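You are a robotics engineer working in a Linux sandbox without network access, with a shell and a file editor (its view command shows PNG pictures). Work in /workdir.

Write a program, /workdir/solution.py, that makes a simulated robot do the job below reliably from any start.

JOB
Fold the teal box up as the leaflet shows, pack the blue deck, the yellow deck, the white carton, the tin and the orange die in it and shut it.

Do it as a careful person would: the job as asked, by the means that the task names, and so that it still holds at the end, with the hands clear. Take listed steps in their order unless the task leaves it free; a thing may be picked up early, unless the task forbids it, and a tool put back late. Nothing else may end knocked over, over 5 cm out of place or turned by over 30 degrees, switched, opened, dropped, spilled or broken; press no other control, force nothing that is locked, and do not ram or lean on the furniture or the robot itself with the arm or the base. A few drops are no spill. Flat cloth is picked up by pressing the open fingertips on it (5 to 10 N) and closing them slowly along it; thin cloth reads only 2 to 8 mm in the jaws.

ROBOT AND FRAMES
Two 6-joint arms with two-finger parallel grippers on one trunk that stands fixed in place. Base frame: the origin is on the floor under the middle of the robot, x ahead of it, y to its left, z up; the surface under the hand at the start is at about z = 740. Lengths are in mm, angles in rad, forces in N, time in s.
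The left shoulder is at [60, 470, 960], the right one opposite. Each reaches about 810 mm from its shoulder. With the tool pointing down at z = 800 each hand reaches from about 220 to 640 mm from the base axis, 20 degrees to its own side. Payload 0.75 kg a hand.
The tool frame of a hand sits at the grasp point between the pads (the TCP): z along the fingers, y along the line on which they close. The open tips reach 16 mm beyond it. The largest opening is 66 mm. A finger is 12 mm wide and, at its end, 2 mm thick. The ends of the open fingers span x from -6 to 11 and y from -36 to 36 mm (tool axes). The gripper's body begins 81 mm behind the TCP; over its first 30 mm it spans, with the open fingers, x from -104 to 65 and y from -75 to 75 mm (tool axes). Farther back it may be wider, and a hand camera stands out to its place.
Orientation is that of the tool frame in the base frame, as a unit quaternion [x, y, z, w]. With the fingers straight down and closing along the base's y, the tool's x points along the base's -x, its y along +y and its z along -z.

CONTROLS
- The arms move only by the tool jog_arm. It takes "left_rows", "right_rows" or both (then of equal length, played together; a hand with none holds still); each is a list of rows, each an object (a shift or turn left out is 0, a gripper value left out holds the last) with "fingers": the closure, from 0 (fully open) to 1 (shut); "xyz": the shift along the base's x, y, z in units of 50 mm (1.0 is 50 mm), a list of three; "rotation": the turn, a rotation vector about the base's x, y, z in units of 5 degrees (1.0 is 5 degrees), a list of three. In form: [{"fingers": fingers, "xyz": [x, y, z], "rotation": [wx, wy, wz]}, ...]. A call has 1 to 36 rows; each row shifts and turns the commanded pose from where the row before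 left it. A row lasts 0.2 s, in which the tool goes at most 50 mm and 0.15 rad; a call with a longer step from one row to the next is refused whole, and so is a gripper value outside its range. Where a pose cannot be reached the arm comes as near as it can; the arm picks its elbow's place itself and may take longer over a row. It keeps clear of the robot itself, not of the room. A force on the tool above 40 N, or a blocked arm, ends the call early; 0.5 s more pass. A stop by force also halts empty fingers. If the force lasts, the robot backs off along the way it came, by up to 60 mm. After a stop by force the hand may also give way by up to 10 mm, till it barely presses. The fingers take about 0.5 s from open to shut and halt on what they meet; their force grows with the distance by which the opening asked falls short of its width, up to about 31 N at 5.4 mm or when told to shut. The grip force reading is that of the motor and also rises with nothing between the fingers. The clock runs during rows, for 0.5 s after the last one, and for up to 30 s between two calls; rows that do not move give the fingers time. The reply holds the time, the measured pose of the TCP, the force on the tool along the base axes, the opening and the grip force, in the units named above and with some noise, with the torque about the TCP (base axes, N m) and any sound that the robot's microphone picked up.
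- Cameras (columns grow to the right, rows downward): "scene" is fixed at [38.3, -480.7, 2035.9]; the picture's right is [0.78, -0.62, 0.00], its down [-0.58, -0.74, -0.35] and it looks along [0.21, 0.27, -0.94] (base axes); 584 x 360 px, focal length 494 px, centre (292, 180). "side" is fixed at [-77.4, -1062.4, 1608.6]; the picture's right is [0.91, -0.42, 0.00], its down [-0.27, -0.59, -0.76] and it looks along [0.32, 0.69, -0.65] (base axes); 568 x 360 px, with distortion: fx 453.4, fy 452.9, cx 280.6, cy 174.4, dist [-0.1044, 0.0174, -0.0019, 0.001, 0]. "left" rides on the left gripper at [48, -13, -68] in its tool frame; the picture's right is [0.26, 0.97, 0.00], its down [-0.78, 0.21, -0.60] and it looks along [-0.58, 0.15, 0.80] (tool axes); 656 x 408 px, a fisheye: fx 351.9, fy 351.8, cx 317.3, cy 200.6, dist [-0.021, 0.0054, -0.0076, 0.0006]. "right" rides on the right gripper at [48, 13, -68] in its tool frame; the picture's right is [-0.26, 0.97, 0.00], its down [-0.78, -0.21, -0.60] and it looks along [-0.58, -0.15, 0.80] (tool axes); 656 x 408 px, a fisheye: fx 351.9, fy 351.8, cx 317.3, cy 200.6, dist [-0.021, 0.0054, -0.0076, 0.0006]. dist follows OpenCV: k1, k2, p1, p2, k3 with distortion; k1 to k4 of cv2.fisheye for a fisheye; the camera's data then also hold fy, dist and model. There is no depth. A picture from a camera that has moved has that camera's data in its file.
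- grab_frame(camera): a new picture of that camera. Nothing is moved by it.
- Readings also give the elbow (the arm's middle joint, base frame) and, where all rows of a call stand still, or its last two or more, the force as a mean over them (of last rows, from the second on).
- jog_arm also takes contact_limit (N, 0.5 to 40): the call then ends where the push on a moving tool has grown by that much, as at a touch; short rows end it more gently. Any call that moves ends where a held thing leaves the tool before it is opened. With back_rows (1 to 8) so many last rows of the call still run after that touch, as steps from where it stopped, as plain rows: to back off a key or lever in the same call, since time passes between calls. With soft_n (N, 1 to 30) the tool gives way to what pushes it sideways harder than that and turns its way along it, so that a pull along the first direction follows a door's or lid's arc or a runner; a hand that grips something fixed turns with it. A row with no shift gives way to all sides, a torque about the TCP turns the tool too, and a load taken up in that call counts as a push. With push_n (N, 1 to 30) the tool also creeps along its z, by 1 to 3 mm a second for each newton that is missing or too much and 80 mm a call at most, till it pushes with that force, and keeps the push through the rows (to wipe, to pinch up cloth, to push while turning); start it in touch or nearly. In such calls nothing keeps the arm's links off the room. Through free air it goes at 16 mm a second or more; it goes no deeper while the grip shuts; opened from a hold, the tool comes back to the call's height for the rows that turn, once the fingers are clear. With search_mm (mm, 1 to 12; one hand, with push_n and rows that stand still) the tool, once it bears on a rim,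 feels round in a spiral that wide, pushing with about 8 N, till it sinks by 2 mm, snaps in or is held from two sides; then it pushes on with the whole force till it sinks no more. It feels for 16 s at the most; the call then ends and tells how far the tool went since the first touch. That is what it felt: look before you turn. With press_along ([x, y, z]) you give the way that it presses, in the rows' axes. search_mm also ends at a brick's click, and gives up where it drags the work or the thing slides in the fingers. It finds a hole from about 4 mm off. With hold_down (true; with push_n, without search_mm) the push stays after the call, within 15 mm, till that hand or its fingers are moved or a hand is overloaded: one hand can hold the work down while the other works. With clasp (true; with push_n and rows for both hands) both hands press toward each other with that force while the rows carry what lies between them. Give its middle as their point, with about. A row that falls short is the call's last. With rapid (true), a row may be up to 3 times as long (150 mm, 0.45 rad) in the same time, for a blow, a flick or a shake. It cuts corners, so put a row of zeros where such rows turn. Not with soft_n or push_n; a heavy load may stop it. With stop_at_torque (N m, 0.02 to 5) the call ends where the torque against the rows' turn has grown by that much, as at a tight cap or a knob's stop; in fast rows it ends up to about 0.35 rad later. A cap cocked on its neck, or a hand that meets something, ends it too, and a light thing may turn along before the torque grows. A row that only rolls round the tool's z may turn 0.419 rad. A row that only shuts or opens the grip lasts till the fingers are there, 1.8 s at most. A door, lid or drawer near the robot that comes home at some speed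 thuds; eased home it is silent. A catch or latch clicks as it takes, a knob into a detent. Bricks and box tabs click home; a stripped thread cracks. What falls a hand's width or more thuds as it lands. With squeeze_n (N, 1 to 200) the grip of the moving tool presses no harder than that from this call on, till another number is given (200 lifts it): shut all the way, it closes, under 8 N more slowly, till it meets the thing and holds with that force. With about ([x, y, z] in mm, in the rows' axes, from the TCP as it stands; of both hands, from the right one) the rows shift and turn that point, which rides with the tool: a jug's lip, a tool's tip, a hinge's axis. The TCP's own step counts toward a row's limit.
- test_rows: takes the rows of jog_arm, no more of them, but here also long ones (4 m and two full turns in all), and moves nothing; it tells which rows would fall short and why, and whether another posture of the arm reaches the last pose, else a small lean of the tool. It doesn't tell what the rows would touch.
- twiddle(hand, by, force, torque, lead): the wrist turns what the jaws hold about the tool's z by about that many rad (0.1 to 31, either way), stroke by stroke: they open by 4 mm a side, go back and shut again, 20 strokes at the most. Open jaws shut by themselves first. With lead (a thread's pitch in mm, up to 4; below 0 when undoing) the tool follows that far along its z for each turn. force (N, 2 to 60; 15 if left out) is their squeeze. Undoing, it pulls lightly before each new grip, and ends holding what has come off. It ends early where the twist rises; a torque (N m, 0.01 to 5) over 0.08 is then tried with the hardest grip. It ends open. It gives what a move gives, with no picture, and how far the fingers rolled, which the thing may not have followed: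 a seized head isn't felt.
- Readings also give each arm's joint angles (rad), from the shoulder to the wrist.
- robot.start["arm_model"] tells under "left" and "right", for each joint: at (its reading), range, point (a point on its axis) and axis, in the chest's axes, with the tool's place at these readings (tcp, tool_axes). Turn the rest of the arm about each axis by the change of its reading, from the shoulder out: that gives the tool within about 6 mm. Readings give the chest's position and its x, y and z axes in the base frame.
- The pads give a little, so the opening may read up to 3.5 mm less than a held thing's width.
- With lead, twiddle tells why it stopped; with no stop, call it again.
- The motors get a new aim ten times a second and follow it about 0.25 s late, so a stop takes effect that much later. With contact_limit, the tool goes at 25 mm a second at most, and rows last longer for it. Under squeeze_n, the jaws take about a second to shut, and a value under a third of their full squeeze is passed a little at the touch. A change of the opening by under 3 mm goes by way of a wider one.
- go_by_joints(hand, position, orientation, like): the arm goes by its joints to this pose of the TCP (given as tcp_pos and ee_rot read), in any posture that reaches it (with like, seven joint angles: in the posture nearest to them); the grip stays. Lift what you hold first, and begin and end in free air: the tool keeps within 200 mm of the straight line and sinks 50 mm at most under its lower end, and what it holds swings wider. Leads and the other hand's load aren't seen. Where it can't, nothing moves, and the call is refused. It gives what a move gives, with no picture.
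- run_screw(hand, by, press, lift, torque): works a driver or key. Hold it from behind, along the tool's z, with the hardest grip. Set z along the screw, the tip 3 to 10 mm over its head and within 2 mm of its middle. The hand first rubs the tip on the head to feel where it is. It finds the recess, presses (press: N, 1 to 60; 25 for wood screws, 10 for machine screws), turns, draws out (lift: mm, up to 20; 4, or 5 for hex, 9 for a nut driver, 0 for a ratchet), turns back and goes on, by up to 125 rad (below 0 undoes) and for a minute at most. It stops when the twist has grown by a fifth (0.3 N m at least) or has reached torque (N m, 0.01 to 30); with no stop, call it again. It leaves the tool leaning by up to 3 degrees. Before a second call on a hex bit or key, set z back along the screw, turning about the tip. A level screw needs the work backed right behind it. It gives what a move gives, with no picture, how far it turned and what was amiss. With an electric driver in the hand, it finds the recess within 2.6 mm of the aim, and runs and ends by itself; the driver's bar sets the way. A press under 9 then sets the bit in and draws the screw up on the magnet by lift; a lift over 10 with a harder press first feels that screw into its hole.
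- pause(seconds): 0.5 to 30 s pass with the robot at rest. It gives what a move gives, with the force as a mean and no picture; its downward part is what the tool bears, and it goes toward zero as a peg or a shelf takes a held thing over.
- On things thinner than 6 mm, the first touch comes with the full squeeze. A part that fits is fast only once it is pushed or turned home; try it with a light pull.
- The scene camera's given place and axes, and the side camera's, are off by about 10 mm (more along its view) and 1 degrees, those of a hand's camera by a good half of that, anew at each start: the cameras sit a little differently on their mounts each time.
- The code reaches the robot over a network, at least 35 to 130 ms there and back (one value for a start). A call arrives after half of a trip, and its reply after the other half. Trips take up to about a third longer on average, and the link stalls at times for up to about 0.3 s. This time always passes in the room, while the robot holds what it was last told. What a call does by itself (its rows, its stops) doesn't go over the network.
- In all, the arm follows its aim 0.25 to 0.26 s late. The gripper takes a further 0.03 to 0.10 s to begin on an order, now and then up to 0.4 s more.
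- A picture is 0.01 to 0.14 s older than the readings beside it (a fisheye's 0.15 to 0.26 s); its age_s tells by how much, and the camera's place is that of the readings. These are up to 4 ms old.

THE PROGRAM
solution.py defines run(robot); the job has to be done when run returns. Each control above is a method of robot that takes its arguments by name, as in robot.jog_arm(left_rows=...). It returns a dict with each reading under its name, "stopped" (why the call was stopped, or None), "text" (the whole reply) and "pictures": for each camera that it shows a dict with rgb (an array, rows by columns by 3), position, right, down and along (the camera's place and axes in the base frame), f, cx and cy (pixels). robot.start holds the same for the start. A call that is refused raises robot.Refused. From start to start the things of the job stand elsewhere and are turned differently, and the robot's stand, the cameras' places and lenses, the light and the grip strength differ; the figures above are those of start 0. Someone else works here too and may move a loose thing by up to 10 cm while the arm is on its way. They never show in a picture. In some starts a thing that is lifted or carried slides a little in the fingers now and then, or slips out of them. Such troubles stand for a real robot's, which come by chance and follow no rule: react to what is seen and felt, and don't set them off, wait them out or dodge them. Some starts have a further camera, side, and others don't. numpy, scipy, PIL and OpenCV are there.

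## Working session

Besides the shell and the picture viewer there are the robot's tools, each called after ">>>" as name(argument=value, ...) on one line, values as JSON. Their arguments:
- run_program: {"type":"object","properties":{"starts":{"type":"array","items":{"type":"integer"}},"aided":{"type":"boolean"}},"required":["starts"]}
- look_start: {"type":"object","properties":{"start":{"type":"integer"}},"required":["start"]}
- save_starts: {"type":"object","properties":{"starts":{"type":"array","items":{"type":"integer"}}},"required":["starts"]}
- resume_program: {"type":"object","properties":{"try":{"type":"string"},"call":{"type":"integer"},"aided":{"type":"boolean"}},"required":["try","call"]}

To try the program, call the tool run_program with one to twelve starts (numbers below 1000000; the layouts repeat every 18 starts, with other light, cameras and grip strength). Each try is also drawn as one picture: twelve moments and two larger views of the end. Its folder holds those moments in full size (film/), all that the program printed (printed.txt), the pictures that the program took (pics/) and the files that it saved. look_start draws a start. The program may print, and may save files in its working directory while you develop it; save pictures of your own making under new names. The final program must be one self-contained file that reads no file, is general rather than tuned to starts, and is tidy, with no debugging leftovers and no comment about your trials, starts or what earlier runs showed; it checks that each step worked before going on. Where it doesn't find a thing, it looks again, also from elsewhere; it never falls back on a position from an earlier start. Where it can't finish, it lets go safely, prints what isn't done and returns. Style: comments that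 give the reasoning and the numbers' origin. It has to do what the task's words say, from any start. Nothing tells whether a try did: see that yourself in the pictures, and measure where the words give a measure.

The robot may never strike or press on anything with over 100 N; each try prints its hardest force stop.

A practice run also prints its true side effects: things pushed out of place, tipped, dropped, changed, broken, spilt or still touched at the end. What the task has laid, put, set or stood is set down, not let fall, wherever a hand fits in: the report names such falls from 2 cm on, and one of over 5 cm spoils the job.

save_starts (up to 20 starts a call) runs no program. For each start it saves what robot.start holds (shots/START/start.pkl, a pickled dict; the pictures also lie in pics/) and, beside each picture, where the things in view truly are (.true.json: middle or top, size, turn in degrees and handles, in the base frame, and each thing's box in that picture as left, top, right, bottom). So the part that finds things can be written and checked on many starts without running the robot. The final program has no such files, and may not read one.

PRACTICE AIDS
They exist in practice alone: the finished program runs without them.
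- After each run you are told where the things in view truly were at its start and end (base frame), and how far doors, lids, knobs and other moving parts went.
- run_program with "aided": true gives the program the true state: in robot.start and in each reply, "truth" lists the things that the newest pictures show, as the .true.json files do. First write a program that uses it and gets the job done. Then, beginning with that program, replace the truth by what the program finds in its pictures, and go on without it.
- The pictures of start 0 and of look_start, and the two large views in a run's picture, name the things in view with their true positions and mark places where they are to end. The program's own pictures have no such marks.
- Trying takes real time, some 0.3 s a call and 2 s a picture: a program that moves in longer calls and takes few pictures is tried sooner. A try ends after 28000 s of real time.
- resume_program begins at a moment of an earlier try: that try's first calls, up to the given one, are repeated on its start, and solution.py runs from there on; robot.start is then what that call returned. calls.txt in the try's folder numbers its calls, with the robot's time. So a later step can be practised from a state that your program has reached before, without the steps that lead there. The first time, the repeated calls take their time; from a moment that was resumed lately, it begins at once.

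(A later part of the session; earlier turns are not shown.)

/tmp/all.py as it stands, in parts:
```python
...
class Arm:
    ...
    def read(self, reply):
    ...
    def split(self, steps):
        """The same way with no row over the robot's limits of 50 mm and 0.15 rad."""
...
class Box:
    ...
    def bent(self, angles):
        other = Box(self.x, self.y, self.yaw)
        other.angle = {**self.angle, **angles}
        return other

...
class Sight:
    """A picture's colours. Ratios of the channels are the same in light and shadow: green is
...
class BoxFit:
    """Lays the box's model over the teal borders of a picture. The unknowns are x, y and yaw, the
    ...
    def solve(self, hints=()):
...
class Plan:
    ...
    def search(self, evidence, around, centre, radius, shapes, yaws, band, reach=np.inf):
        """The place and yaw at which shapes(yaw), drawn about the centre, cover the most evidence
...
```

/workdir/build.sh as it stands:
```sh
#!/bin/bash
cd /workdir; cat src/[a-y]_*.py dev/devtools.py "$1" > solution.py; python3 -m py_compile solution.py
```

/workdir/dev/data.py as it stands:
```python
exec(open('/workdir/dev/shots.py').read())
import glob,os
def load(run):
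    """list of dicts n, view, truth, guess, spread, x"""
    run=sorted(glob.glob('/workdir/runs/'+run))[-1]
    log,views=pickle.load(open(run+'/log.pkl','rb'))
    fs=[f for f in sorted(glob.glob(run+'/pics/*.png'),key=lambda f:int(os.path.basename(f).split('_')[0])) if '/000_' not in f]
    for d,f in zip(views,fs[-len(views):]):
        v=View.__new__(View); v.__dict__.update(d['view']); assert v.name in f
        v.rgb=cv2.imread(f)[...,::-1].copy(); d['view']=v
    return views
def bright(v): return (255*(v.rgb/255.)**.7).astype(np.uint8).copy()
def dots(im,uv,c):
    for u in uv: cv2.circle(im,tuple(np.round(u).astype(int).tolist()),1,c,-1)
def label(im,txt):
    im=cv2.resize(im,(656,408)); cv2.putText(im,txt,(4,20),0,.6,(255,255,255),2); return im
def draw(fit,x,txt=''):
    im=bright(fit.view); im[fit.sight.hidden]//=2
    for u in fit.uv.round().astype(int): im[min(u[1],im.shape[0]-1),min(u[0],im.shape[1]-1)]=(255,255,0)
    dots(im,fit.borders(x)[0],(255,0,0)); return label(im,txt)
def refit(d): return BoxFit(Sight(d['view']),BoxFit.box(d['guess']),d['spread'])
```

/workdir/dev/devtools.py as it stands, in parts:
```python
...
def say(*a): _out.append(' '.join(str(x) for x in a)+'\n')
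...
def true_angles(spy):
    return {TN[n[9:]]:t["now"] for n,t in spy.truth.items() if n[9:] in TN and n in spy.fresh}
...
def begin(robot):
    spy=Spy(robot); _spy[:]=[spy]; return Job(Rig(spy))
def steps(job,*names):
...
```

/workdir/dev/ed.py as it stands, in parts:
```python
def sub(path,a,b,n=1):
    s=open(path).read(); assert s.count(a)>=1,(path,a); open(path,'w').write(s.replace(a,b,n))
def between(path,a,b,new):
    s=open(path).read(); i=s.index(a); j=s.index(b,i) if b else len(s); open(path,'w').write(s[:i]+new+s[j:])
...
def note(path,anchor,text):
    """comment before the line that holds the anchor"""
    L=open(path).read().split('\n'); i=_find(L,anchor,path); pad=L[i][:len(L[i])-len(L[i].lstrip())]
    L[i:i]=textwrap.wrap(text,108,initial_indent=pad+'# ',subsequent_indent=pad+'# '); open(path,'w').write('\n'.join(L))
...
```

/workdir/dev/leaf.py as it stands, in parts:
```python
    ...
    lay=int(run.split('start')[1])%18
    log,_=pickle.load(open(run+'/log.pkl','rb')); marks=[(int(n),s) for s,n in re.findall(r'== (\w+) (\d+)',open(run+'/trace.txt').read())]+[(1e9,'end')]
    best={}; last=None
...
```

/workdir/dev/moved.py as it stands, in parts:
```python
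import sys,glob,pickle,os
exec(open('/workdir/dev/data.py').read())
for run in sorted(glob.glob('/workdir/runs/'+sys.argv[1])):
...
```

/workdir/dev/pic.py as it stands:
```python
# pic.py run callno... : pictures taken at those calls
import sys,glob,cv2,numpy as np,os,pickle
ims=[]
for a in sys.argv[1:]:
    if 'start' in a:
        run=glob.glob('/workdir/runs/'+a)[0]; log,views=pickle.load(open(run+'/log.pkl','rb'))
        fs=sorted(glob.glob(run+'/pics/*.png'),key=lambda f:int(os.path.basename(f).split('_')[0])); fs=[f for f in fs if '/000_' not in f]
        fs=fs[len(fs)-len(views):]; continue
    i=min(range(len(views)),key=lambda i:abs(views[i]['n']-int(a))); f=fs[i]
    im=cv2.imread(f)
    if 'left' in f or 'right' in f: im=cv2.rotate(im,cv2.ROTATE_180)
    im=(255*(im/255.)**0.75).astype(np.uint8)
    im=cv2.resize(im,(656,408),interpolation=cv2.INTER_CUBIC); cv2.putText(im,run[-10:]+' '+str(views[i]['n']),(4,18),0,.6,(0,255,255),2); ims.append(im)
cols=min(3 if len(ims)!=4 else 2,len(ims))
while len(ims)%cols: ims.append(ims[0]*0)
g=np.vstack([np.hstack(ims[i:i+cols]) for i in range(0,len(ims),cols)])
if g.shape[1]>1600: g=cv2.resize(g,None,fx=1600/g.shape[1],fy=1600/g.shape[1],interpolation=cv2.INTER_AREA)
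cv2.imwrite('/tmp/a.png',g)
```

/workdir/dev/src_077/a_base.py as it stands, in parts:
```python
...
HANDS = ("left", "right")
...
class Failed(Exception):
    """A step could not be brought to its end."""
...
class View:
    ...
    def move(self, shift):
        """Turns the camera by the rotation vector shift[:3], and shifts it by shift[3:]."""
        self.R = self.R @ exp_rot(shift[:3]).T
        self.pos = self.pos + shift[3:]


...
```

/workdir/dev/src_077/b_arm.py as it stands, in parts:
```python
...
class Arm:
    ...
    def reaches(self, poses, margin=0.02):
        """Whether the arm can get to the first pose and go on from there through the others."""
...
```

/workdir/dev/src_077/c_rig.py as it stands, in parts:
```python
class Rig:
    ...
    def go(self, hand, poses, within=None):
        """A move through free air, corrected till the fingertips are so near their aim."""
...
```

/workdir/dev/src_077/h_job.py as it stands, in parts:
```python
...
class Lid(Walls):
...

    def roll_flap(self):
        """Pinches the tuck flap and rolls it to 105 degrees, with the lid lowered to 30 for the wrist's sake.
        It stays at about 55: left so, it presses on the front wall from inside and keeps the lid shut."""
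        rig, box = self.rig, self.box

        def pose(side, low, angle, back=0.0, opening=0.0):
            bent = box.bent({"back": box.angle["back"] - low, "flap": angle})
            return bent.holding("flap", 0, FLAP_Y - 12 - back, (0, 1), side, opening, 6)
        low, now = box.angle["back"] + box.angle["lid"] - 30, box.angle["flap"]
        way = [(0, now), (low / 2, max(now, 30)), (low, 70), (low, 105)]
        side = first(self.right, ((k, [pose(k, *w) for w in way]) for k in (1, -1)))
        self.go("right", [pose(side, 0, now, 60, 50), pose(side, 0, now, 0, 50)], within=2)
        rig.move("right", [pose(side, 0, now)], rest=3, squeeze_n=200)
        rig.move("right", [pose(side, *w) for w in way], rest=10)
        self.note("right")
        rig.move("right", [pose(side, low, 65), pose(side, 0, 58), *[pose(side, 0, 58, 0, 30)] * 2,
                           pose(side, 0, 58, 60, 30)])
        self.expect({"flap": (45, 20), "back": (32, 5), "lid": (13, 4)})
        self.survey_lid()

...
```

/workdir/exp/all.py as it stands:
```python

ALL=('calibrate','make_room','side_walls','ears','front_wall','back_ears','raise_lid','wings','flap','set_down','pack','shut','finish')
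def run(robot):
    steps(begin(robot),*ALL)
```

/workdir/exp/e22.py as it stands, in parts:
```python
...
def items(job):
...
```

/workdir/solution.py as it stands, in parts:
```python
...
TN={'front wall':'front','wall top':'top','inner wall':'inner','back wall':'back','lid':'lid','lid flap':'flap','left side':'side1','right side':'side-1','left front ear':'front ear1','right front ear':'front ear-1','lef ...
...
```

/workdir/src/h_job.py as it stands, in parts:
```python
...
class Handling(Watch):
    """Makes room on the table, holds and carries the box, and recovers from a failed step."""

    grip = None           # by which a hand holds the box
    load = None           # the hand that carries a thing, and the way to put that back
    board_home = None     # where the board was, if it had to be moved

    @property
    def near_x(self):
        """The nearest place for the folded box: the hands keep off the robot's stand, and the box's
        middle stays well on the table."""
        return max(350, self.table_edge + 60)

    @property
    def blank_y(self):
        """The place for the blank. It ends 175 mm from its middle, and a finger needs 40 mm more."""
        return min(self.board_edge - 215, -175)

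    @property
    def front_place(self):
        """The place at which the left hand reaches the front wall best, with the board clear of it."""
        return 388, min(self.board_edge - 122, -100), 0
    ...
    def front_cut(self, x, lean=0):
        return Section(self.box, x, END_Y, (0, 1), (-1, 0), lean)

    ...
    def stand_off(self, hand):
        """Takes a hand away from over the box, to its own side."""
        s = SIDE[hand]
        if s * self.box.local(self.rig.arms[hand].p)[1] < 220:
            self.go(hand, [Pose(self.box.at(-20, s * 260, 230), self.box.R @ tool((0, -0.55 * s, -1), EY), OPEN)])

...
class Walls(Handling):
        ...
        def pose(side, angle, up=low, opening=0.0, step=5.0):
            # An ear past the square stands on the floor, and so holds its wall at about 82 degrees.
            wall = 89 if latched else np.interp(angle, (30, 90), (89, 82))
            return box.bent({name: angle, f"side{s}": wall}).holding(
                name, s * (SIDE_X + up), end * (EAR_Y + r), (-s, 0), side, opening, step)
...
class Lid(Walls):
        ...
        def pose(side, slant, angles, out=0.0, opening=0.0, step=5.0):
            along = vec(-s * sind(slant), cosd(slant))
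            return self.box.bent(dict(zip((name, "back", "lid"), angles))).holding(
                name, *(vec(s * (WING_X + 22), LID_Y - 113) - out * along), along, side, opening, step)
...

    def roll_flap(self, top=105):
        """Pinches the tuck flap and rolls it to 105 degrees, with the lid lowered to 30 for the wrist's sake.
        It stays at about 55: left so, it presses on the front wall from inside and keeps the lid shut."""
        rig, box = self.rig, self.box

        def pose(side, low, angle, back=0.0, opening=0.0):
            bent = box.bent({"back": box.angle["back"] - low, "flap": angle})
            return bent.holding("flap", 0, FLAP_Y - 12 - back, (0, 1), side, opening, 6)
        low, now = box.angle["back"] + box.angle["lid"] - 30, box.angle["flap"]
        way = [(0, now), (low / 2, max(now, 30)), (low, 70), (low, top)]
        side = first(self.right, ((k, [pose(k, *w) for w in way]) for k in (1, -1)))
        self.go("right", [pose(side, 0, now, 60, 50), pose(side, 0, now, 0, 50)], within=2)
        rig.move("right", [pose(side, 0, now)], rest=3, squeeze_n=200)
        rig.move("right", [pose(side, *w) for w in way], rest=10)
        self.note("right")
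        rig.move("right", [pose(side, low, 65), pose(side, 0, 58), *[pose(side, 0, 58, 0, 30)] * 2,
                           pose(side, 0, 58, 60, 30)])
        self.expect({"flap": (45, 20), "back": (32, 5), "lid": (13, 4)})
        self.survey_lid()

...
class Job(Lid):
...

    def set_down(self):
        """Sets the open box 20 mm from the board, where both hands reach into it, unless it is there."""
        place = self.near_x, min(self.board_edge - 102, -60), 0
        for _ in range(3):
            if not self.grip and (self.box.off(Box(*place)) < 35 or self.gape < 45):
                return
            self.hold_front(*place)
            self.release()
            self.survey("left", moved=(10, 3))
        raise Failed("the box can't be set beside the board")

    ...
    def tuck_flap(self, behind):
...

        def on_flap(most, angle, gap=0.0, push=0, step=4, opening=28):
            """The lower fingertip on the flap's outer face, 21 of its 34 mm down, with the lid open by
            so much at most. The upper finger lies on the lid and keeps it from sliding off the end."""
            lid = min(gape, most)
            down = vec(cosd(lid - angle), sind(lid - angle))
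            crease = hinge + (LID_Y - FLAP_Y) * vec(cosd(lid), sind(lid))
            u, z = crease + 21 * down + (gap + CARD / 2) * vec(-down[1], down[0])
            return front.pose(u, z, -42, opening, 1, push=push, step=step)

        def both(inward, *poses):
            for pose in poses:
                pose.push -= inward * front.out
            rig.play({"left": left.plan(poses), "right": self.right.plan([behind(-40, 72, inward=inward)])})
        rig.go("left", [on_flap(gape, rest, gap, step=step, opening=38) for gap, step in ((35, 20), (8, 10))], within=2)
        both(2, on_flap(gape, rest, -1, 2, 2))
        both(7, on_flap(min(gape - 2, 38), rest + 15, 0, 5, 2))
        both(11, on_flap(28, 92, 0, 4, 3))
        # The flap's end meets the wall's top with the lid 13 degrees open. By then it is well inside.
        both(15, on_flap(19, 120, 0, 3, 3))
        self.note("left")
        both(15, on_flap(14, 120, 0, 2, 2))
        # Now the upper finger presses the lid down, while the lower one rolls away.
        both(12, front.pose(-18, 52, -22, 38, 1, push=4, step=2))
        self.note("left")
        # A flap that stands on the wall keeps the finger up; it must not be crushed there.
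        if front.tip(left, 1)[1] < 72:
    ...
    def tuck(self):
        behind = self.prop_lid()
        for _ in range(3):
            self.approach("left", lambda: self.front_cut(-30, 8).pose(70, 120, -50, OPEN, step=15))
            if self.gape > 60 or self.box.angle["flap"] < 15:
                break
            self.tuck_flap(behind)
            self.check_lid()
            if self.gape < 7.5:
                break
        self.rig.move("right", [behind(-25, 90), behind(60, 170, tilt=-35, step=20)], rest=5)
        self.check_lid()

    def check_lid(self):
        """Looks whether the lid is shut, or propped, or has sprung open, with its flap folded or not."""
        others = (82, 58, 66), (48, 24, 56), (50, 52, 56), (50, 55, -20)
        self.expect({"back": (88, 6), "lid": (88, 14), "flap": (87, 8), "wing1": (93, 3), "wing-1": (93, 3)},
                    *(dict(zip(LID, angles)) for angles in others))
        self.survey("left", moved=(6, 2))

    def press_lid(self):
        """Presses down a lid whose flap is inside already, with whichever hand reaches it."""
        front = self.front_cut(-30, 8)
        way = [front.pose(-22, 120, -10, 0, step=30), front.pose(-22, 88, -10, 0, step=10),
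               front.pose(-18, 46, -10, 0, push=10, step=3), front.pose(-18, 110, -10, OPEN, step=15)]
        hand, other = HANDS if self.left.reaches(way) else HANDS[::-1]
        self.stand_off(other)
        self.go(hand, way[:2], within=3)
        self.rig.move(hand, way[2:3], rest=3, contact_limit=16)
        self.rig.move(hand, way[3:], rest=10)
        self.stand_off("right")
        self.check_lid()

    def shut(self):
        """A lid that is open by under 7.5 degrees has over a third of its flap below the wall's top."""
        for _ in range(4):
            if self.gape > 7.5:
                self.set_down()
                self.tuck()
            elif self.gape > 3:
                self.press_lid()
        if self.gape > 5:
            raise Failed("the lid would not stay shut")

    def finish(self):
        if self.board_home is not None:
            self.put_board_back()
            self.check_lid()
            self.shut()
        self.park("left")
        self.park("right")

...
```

```bash
cd /workdir; cat dev/calls.py; python3 dev/pic.py 078_start3002 387 394 397 078_start3007 420 426 429 078_start3009 381 389 392; python3 dev/calls.py 078_start3002 387 397 | cut -c1-220;  python3 dev/calls.py 078_start3007 420 429 | cut -c1-220; python3 dev/calls.py 078_start3009 381 392 | cut -c1-220
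```

```text
import sys,glob,pickle,numpy as np
from scipy.spatial.transform import Rotation as Ro
np.set_printoptions(suppress=True, linewidth=200, precision=1)
run=glob.glob('/workdir/runs/'+sys.argv[1]+'*')[-1]; L=pickle.load(open(run+'/log.pkl','rb')); L=L[0] if isinstance(L,tuple) else L
hs=sys.argv[4:] or ['left','right']
for n,name,k,r in L:
    if int(sys.argv[2])<=n<=int(sys.argv[3]) and name!='grab_frame':
        o=[]
        for h in hs:
            R=Ro.from_quat(r[h+'_ee_rot']).as_matrix(); p=np.array(r[h+'_tcp_pos'])+R@[4,0,16]
            o+=[h[0],len(k.get(h+'_rows',[])),p,'z',np.degrees(R[:2,2]),'F',np.array(r[h+'_wrist_force']),'o%.1f g%.1f'%(r[h+'_opening'],r[h+'_grasp_force'])]
        print(n,*o,k.get('squeeze_n',''),(r['stopped'] or '')[:40])
388 l 10 [317.7 -10.8 904.1] z [  8.8 -39.5] F [-2.   3.9  1. ] o37.8 g0.0 r 0 [ 300.6 -126.2  785.4] z [-2.6 39. ] F [-0.1 -2.5  1.2] o59.8 g0.0  
389 l 5 [320.   -8.5 903.9] z [  9.3 -39.3] F [-0.5  0.9  0.7] o37.8 g0.0 r 0 [ 300.5 -126.1  785.5] z [-2.6 39. ] F [ 0.2 -1.   1.8] o59.8 g0.1  
390 l 7 [319.1  -5.3 891.3] z [  9.1 -39.4] F [1.3 0.7 1.9] o27.9 g0.0 r 7 [ 295.3 -125.9  785.8] z [-3.2 39.3] F [ 0.   0.7 -1. ] o59.8 g0.0  
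391 l 5 [318.3  -3.4 879. ] z [  9.  -39.1] F [1.3 0.7 3.3] o28.0 g0.0 r 5 [ 294.1 -122.4  787.2] z [-3.6 39.2] F [-0.6 -0.8 -1. ] o59.8 g0.0  
392 l 8 [317.7  -3.1 858. ] z [  8.9 -39. ] F [-0.7  4.7  5.4] o28.0 g0.1 r 8 [ 294.8 -123.6  786.6] z [-3.1 39.5] F [ 1.1 -3.2  0.4] o60.3 g1.6  
393 l 9 [327.1  -0.  835.7] z [ 10.1 -38.7] F [-2.7 18.2  9.7] o26.7 g0.1 r 9 [ 301.4 -129.9  786.1] z [-2.6 39.3] F [ -3.6 -16.2   5.6] o61.1 g4.3  
395 l 9 [318.5  -2.5 820.7] z [  9.3 -38.7] F [-0.1  3.6  2.3] o28.3 g0.7 r 9 [ 294.6 -124.   786.3] z [-3.2 39.4] F [-0.9 -5.7  0.2] o60.3 g1.8  
396 l 9 [310.6 -19.6 811.5] z [  7.3 -24.1] F [-2.1  7.   1.3] o41.7 g1.5 r 9 [ 294.6 -124.1  786.5] z [-3.4 39.4] F [-1.6 -4.   0.1] o60.4 g0.6  
421 l 9 [324.  -30.3 896.3] z [  8.  -38.8] F [-1.5  2.1  1.9] o37.9 g0.1 r 0 [ 331.7 -162.4  789.3] z [ 3.5 39.5] F [-1.7 -1.7  2.1] o60.3 g0.1  
422 l 7 [322.8 -30.  880.4] z [  7.5 -38.3] F [0.4 0.8 2. ] o27.8 g0.1 r 7 [ 329.4 -162.4  790.2] z [ 3.4 39.8] F [ 1.5  1.6 -2. ] o60.3 g0.1  
423 l 4 [323.  -28.6 868.9] z [  7.5 -38. ] F [-1.4  1.5  3. ] o27.7 g0.2 r 4 [ 327.  -161.2  790.7] z [ 3.  39.9] F [ 0.6  0.  -1.3] o60.3 g0.0  
424 l 6 [326.3 -28.8 855.6] z [  8.2 -38.6] F [-2.8  7.7  7.5] o27.3 g0.1 r 6 [ 326.8 -161.9  790.4] z [ 2.8 39.9] F [ 0.  -4.3  1.2] o60.9 g1.2  
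425 l 10 [333.3 -27.5 834.7] z [  8.7 -38.6] F [-3.2 19.5 12.4] o26.4 g0.0 r 10 [ 331.3 -167.9  788.5] z [ 3.4 39.5] F [ -0.9 -13.9   6.6] o61.4 g3.3  
427 l 10 [340.3 -22.  822.3] z [  9.6 -38.4] F [-2.2 21.  11.5] o25.9 g0.1 r 10 [ 332.5 -168.4  788.8] z [ 3.6 39.5] F [ -1.  -18.    8.4] o61.6 g3.6  
428 l 13 [352.8 -12.3 799.2] z [  8.2 -20.2] F [-4.  26.1  5.7] o34.4 g0.1 r 13 [ 335.  -169.3  789.3] z [ 3.7 39.5] F [ -3.5 -20.3   7.1] o61.9 g3.9  
382 l 10 [318.4 -31.8 901.9] z [  5.9 -38.2] F [-0.9  2.3  0.6] o37.4 g0.1 r 0 [ 308.3 -159.6  783.1] z [ 0.1 38.2] F [-1.3 -1.7  3. ] o60.5 g0.0  
383 l 5 [321.8 -36.8 908.7] z [  6.6 -38.6] F [-2.   2.4  1.3] o37.4 g0.1 r 0 [ 308.3 -159.5  783.1] z [ 0.1 38.2] F [-0.3 -1.3  2.8] o60.5 g0.1  
384 l 4 [320.2 -34.7 904.5] z [  6.4 -38.3] F [0.7 0.  1.1] o37.4 g0.1 r 0 [ 308.3 -159.3  783.1] z [ 0.1 38.2] F [-0.4 -1.6  2.6] o60.5 g0.3  
385 l 6 [319.9 -33.4 892.3] z [  6.2 -38.7] F [ 1.  -0.7  3. ] o28.3 g0.0 r 6 [ 304.3 -159.4  783.3] z [-0.5 38.5] F [ 1.7  1.1 -2.5] o60.5 g0.1  
386 l 5 [319.6 -30.8 879.2] z [  6.2 -38.3] F [-0.1  1.4  2.2] o28.4 g0.1 r 5 [ 301.8 -157.8  784.2] z [-0.8 38.5] F [ 1.   0.7 -1.4] o60.5 g0.1  
387 l 9 [318.2 -29.9 854. ] z [  6.4 -39. ] F [-0.4  0.7  3.3] o28.4 g0.5 r 9 [ 302.3 -157.4  785.5] z [-0.8 38.7] F [ 1.  -0.4 -1.5] o60.6 g0.4  
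388 l 9 [320.3 -32.5 831.5] z [  6.5 -39. ] F [-2.7  6.3  3.3] o29.6 g1.9 r 9 [ 303.3 -157.4  785.5] z [-0.5 38.7] F [ 0.6 -2.6 -1.6] o60.9 g1.4  
390 l 8 [320.9 -33.6 821.8] z [  6.6 -39.5] F [-0.7  2.9  1.9] o27.7 g0.8 r 8 [ 303.3 -157.6  785.1] z [-0.4 38.7] F [ 0.1 -2.2 -0.4] o61.0 g0.7  
391 l 10 [318.7 -38.4 807. ] z [  6.3 -22. ] F [-1.3  6.8  1. ] o39.1 g2.2 r 10 [ 303.6 -158.2  783.7] z [-0.5 38.6] F [-0.1 -3.2  2.1] o60.5 g0.7  
```

View /tmp/a.png

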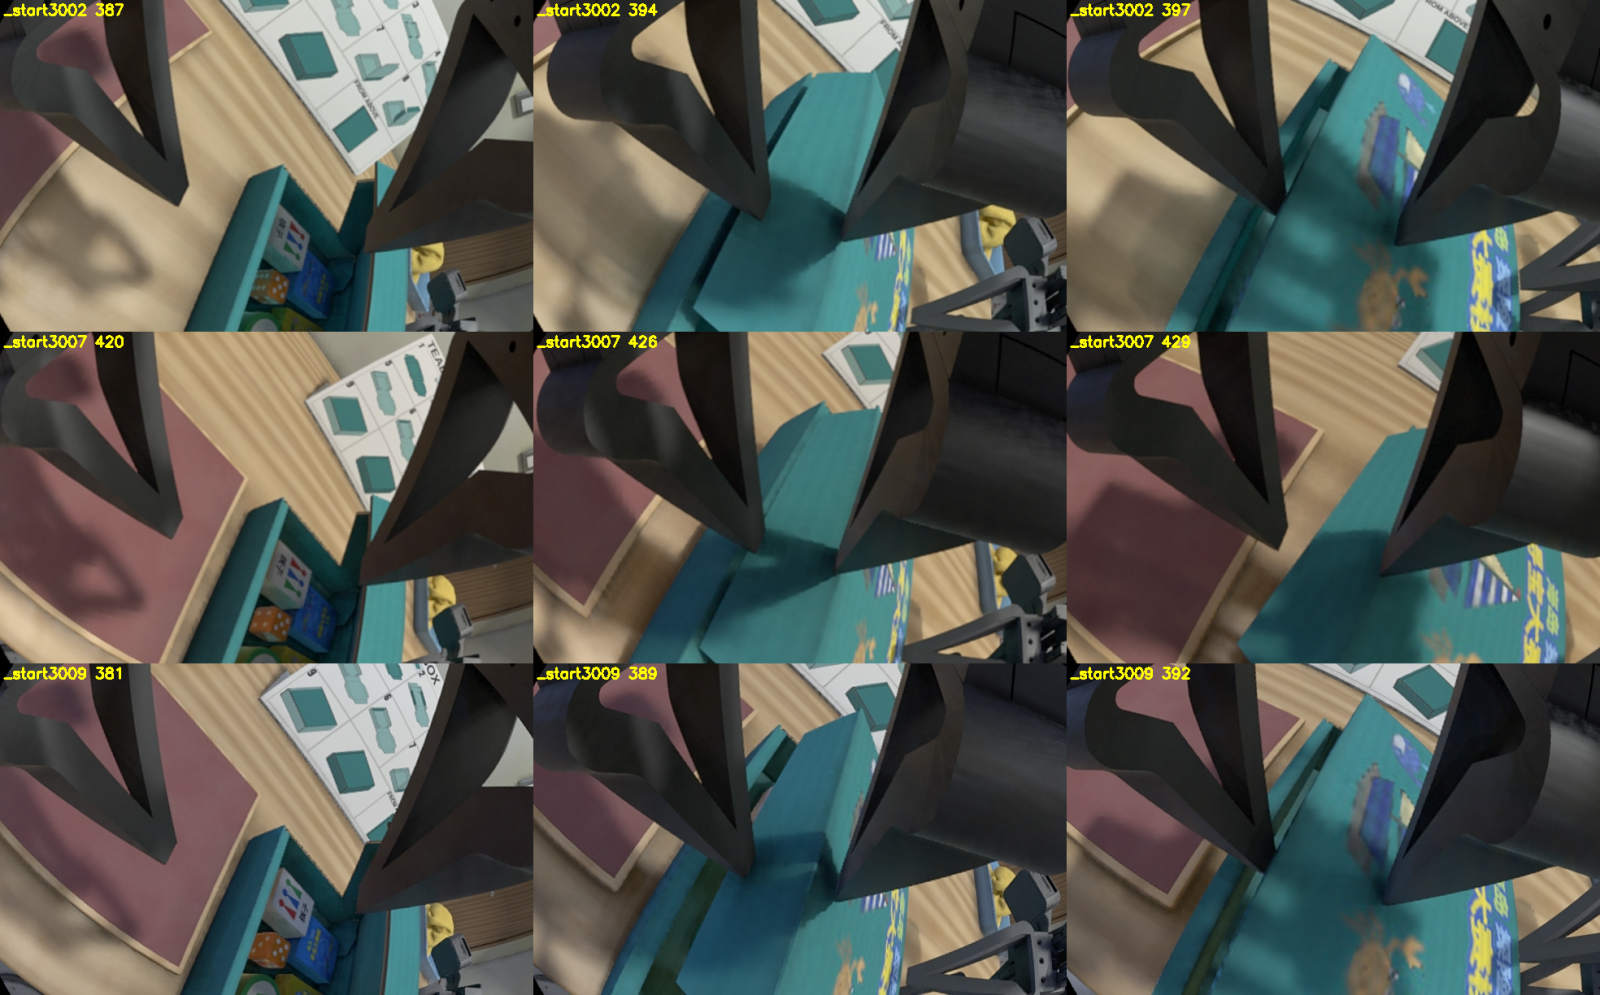

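```bash
cd /workdir; ./build.sh exp/all.py; cat > /tmp/g.py <<'E'
exec(open('/workdir/dev/data.py').read())
import re
def one(run):
    try: views=load(os.path.basename(run))
    except Exception as e: return str(e)
    tr=open(run+'/trace.txt').read()
    if '== pack' not in tr: return ''
    tr=tr[tr.index('== pack'):].split('\n')
    i=[k for k,l in enumerate(tr) if re.search(r'l -\d+,1[45]\d,1[12]\d o6',l)][0]
    n=int(tr[i][1:].split('l')[0]) if tr[i][0]=='[' else int(re.search(r'\[(\d+)l',tr[i]).group(1))
    d=[d for d in views if d['n']==n][0]
    A={TN[k[9:]]:v['now'] for k,v in d['truth'].items() if k[9:] in TN}
    box=BoxFit.box(d['guess']).bent({"lid":50})
    f=BoxFit(Sight(d['view']),box,d['spread']).solve(d['hints']); b=f.box(f.x)
    nxt=[l for l in tr[i+1:i+4] if l[0]=='['][0]
    return os.path.basename(run)+' dB%.1f dL%.1f dP%.1f (P%.0f) dz%.1f lean %.1f %.1f '%(b.angle['back']-A.get('back',91),b.angle['lid']-A['lid'],b.angle['flap']-A['flap'],A['flap'],*f.x[3:6])+nxt
for r in sorted(glob.glob('/workdir/runs/07[568]_*')): print(one(r))
E
time python3 /tmp/g.py; cp dev/solution_077.py solution.py
```

```text
075_start1002 dB0.2 dL0.3 dP3.1 (P56) dz-0.2 lean -0.1 -0.2 [394l -31,48,88 o28 F-2,7,3 | 353,-53,1 be-=89 B=84 P=108 L=74 ]
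075_start1022 dB0.4 dL0.7 dP-1.3 (P56) dz-0.8 lean 0.0 0.0 [384l -30,48,86 o28 F-1,4,4 | 349,-62,0 B=84 I=98 P=101 L=74 ]
075_start131 dB0.1 dL0.2 dP1.3 (P56) dz-0.6 lean -0.2 -0.2 [441l -31,50,83 o28 F-1,5,4 | 353,-88,1 B=85 P=107 L=76 ]
075_start218 dB0.1 dL0.4 dP0.7 (P55) dz0.1 lean -0.2 -0.0 [378l -33,48,85 o28 F-1,5,3 | 347,-96,0 B=85 L=75 P=96 ]
075_start23 dB-0.2 dL-0.1 dP2.9 (P55) dz1.1 lean -0.2 -0.3 [430l -33,49,84 o28 F-1,6,4 | 350,-96,1 B=85 be-=89 P=99 L=77 ]
075_start333 dB0.4 dL-0.4 dP3.5 (P56) dz0.9 lean -0.1 -0.0 [372l -32,50,81 o28 F-2,5,4 | 341,-52,1 P=91 L=77 B=85 ]

075_start900 dB0.2 dL0.7 dP0.3 (P56) dz0.9 lean -0.3 -0.4 [393l -32,48,87 o28 F-3,6,3 | 348,-98,0 B=86 P=108 L=71 ]
075_start919 dB0.2 dL0.7 dP0.9 (P56) dz-0.4 lean -0.1 -0.2 [404l -33,52,80 o28 F-1,6,4 | 347,-87,2 be-=90 I=98 B=86 P=91 L=75 ]
075_start939 dB0.3 dL0.6 dP0.9 (P56) dz-0.4 lean -0.1 -0.4 [374l -32,48,86 o29 F-1,3,4 | 350,-85,0 B=84 P=108 L=73 ]

075_start979 dB-0.0 dL1.1 dP0.1 (P56) dz0.4 lean -0.2 -0.3 [410l -33,48,86 o29 F-2,7,4 | 352,-57,0 B=85 P=107 L=75 ]
076_start1086 dB-0.1 dL0.8 dP-0.1 (P55) dz-0.8 lean 0.2 -0.2 [409l -34,48,84 o28 F-2,5,3 | 345,-58,0 B=86 P=98 L=74 ]
076_start1097 dB0.3 dL0.3 dP1.8 (P56) dz1.0 lean -0.3 -0.2 [412l -29,47,88 o28 F-2,7,3 | 346,-55,0 B=84 P=105 L=73 ]
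076_start1100 dB0.2 dL0.6 dP0.4 (P56) dz0.2 lean -0.1 0.0 [418l -34,49,83 o28 F0,5,4 | 346,-95,1 B=85 P=95 L=77 ]
076_start1103 dB0.0 dL0.1 dP2.3 (P56) dz1.7 lean -0.4 -0.3 [416l -32,48,85 o29 F-1,6,4 | 355,-97,0 B=85 P=103 L=76 be-=89 ]
076_start1113 dB0.1 dL1.0 dP-0.9 (P56) dz-1.2 lean 0.2 -0.1 [396l -30,47,89 o28 F-1,6,4 | 345,-57,0 be-=89 B=84 P=104 L=72 ]
076_start1130 dB0.1 dL0.2 dP2.6 (P56) dz-1.5 lean 0.2 -0.2 [400l -32,48,85 o28 F-1,4,4 | 352,-64,1 B=84 P=100 L=74 ]
076_start1150 dB0.4 dL0.4 dP0.7 (P56) dz2.1 lean -0.5 -0.2 [386l -32,49,84 o28 F0,4,3 | 349,-82,-1 P=104 L=75 B=84 ]
076_start1162 dB0.0 dL1.0 dP-1.3 (P56) dz-0.6 lean 0.1 -0.1 [445l -31,43,88 o30 F-1,5,3 | 350,-63,-1 B=85 w-=87 P=113 L=70 ]
076_start1174 dB0.1 dL-0.5 dP7.5 (P56) dz0.2 lean -0.1 -0.2 [414l -30,48,88 o28 F-2,6,4 | 350,-58,-1 B=84 P=102 L=74 ]
076_start1188 dB0.2 dL0.2 dP2.1 (P56) dz0.8 lean -0.3 -0.3 [400l -33,50,83 o28 F-2,6,3 | 352,-95,0 B=85 P=103 L=75 ]
076_start1215 dB0.4 dL-0.0 dP2.7 (P60) dz0.9 lean -0.3 -0.3 [417l -33,50,84 o29 F-3,5,4 | 341,-54,1 P=105 L=74 B=85 ]
076_start1236 dB0.0 dL1.2 dP-0.6 (P56) dz-0.3 lean 0.1 -0.3 [397l -31,48,84 o29 F-1,5,4 | 355,-57,1 B=86 P=101 L=72 ]
078_start2081 dB0.1 dL0.7 dP1.3 (P60) dz2.2 lean -0.5 -0.4 [423l -33,44,88 o28 F-2,4,4 | 344,-55,1 B=84 P=116 be-=89 L=72 ]
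078_start3001 dB0.2 dL-0.0 dP2.7 (P56) dz0.9 lean -0.2 -0.1 [452l -34,46,85 o29 F-4,6,3 | 350,-58,0 B=84 P=110 L=74 ]
078_start3002 dB0.2 dL0.8 dP-0.1 (P56) dz-0.7 lean 0.0 -0.0 [394l -25,55,87 o27 F-3,18,10 | 350,-71,-1 t6 B=85 P=66 L=80 ]
078_start3003 dB0.2 dL0.9 dP1.3 (P58) dz1.4 lean -0.3 -0.3 [378l -21,54,88 o27 F-2,17,9 | 350,-71,-2 t5 B=85 P=67 L=79 ]
078_start3004 dB0.3 dL-0.1 dP3.0 (P60) dz0.8 lean -0.3 -0.1 [390l -33,46,88 o28 F-2,6,4 | 347,-94,0 B=84 P=115 L=73 ]
078_start3006 dB0.2 dL0.5 dP1.3 (P60) dz1.4 lean -0.3 -0.4 [420l -33,48,85 o28 F0,3,3 | 351,-93,-1 B=84 P=112 L=73 ]
078_start3007 dB0.0 dL1.4 dP-1.3 (P59) dz0.9 lean -0.3 -0.2 [426l -23,54,89 o26 F-3,19,12 | 361,-96,-2 t9 be-=89 B=86 P=77 L=82 ]
078_start3009 dB0.1 dL0.5 dP0.6 (P56) dz-0.7 lean 0.1 -0.3 [389l -32,48,84 o30 F-3,6,3 | 347,-92,0 B=84 P=93 L=74 ]
078_start3010 dB0.2 dL0.9 dP-0.3 (P60) dz0.6 lean -0.2 -0.2 [384l -32,46,87 o29 F-2,6,4 | 351,-56,-1 B=85 P=117 L=71 ]
real	0m59.370s
user	0m55.722s
sys	0m0.813s
```

```bash
cd /workdir; python3 - <<'E'
exec(open('/workdir/dev/ed.py').read())
sub(J,"def roll_flap(self, top=105):","def roll_flap(self):")
sub(J,"(low, 70), (low, top)]","(low, 70), (low, 105)]")
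sub(J,'''        def on_flap(most, angle, gap=0.0, push=0, step=4, opening=28):
            """The lower fingertip on the flap's outer face, 21 of its 34 mm down, with the lid open by
            so much at most. The upper finger lies on the lid and keeps it from sliding off the end."""''',
'''        def on_flap(most, angle, gap=0.0, push=0, step=4, opening=28, spot=21):
            """The lower fingertip on the flap's outer face, so far (spot) down its 34 mm, with the lid open
            by so much at most. The upper finger lies on the lid and keeps it from sliding off the end."""''')
sub(J,"u, z = crease + 21 * down +","u, z = crease + spot * down +")
sub(J,'''        rig.go("left", [on_flap(gape, rest, gap, step=step, opening=38) for gap, step in ((35, 20), (8, 10))], within=2)
        both(2, on_flap(gape, rest, -1, 2, 2))
        both(7, on_flap(min(gape - 2, 38), rest + 15, 0, 5, 2))
        both(11, on_flap(28, 92, 0, 4, 3))
''','''        rig.go("left", [on_flap(gape, rest, gap, 0, step, 38, 18) for gap, step in ((35, 20), (8, 10))], within=2)
        # At first the opening is 15 mm more than the spot: the upper fingertip must not butt on the crease.
        both(2, on_flap(gape, rest, -1, 2, 2, 33, 18))
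        both(7, on_flap(min(gape - 2, 38), rest + 15, 0, 5, 2, 33, 18))
        both(11, on_flap(28, 92, 0, 4, 3, 31, 19))
        self.note("left")
''')
sub(J,'''            if self.gape < 7.5:
                break''','''            if self.tucked:
                break''')
between(J,'    def press_lid(self):','    def finish(self):','''    def press_lid(self):
        """Presses down a lid whose flap is inside already, with whichever hand reaches it. The fingers keep
        25 mm from its edge and stay shut: in the gap before the flap they would bend that till it lets go."""
        front = self.front_cut(-30, 8)
        way = [front.pose(-40, 120, -10, 0, step=30), front.pose(-40, 88, -10, 0, step=10),
               front.pose(-36, 45, -10, 0, push=8, step=3), front.pose(-36, 62, -10, 0, step=2),
               front.pose(-36, 110, -10, 0, step=15)]
        hand, other = HANDS if self.left.reaches(way) else HANDS[::-1]
        self.stand_off(other)
        self.go(hand, way[:2], within=3)
        self.rig.move(hand, way[2:3], rest=3, contact_limit=16)
        self.note(hand)
        self.rig.move(hand, way[3:])
        self.stand_off("right")
        self.check_lid()

    def shut(self):
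        """The lid is measured to about 1.5 degrees, so one that seems open by under 3 counts as down."""
        for _ in range(4):
            if not self.tucked:
                self.set_down()
                self.tuck()
            elif self.gape > 3:
                self.press_lid()
        if self.gape > 5:
            raise Failed("the lid would not stay shut")

''')
sub(J,'''    def set_down(self):
        """Sets the open box''','''    @property
    def tucked(self):
        """Whether the flap is inside: one that stands on the front wall holds the lid 13 degrees open."""
        return self.gape < 11

    def set_down(self):
        """Sets the open box''')
E
sed -n '/def press_lid/,/def give_up/p' src/h_job.py
cat > exp/press.py <<'E'

def exp(job):
    for _ in range(2):
        if job.tucked: say('PRESS'); job.press_lid(); say('   gape %.1f'%job.gape, 'true %.1f'%(180-sum(true_angles(job.rig.robot).get(k,0) for k in ('back','lid'))))
def run(robot):
    steps(begin(robot),'calibrate','make_room','side_walls','ears','front_wall','back_ears','raise_lid','wings','flap','set_down','pack','shut',exp,'finish')
E
./build.sh exp/press.py
```

```text
    def press_lid(self):
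        """Presses down a lid whose flap is inside already, with whichever hand reaches it. The fingers keep
        25 mm from its edge and stay shut: in the gap before the flap they would bend that till it lets go."""
        front = self.front_cut(-30, 8)
        way = [front.pose(-40, 120, -10, 0, step=30), front.pose(-40, 88, -10, 0, step=10),
               front.pose(-36, 45, -10, 0, push=8, step=3), front.pose(-36, 62, -10, 0, step=2),
               front.pose(-36, 110, -10, 0, step=15)]
        hand, other = HANDS if self.left.reaches(way) else HANDS[::-1]
        self.stand_off(other)
        self.go(hand, way[:2], within=3)
        self.rig.move(hand, way[2:3], rest=3, contact_limit=16)
        self.note(hand)
        self.rig.move(hand, way[3:])
        self.stand_off("right")
        self.check_lid()

    def shut(self):
        """The lid is measured to about 1.5 degrees, so one that seems open by under 3 counts as down."""
        for _ in range(4):
            if not self.tucked:
                self.set_down()
                self.tuck()
            elif self.gape > 3:
                self.press_lid()
        if self.gape > 5:
            raise Failed("the lid would not stay shut")

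    def finish(self):
        if self.board_home is not None:
            self.put_board_back()
            self.check_lid()
            self.shut()
        self.park("left")
        self.park("right")

    def give_up(self):
```

```bash
cd /workdir; python3 - <<'E'
exec(open('/workdir/dev/ed.py').read())
sub(J,'''            if self.gape > 60 or self.box.angle["flap"] < 15:''','''            if self.tucked or self.gape > 60 or self.box.angle["flap"] < 15:''')
E
./build.sh exp/press.py
```

```text
(no output)
```

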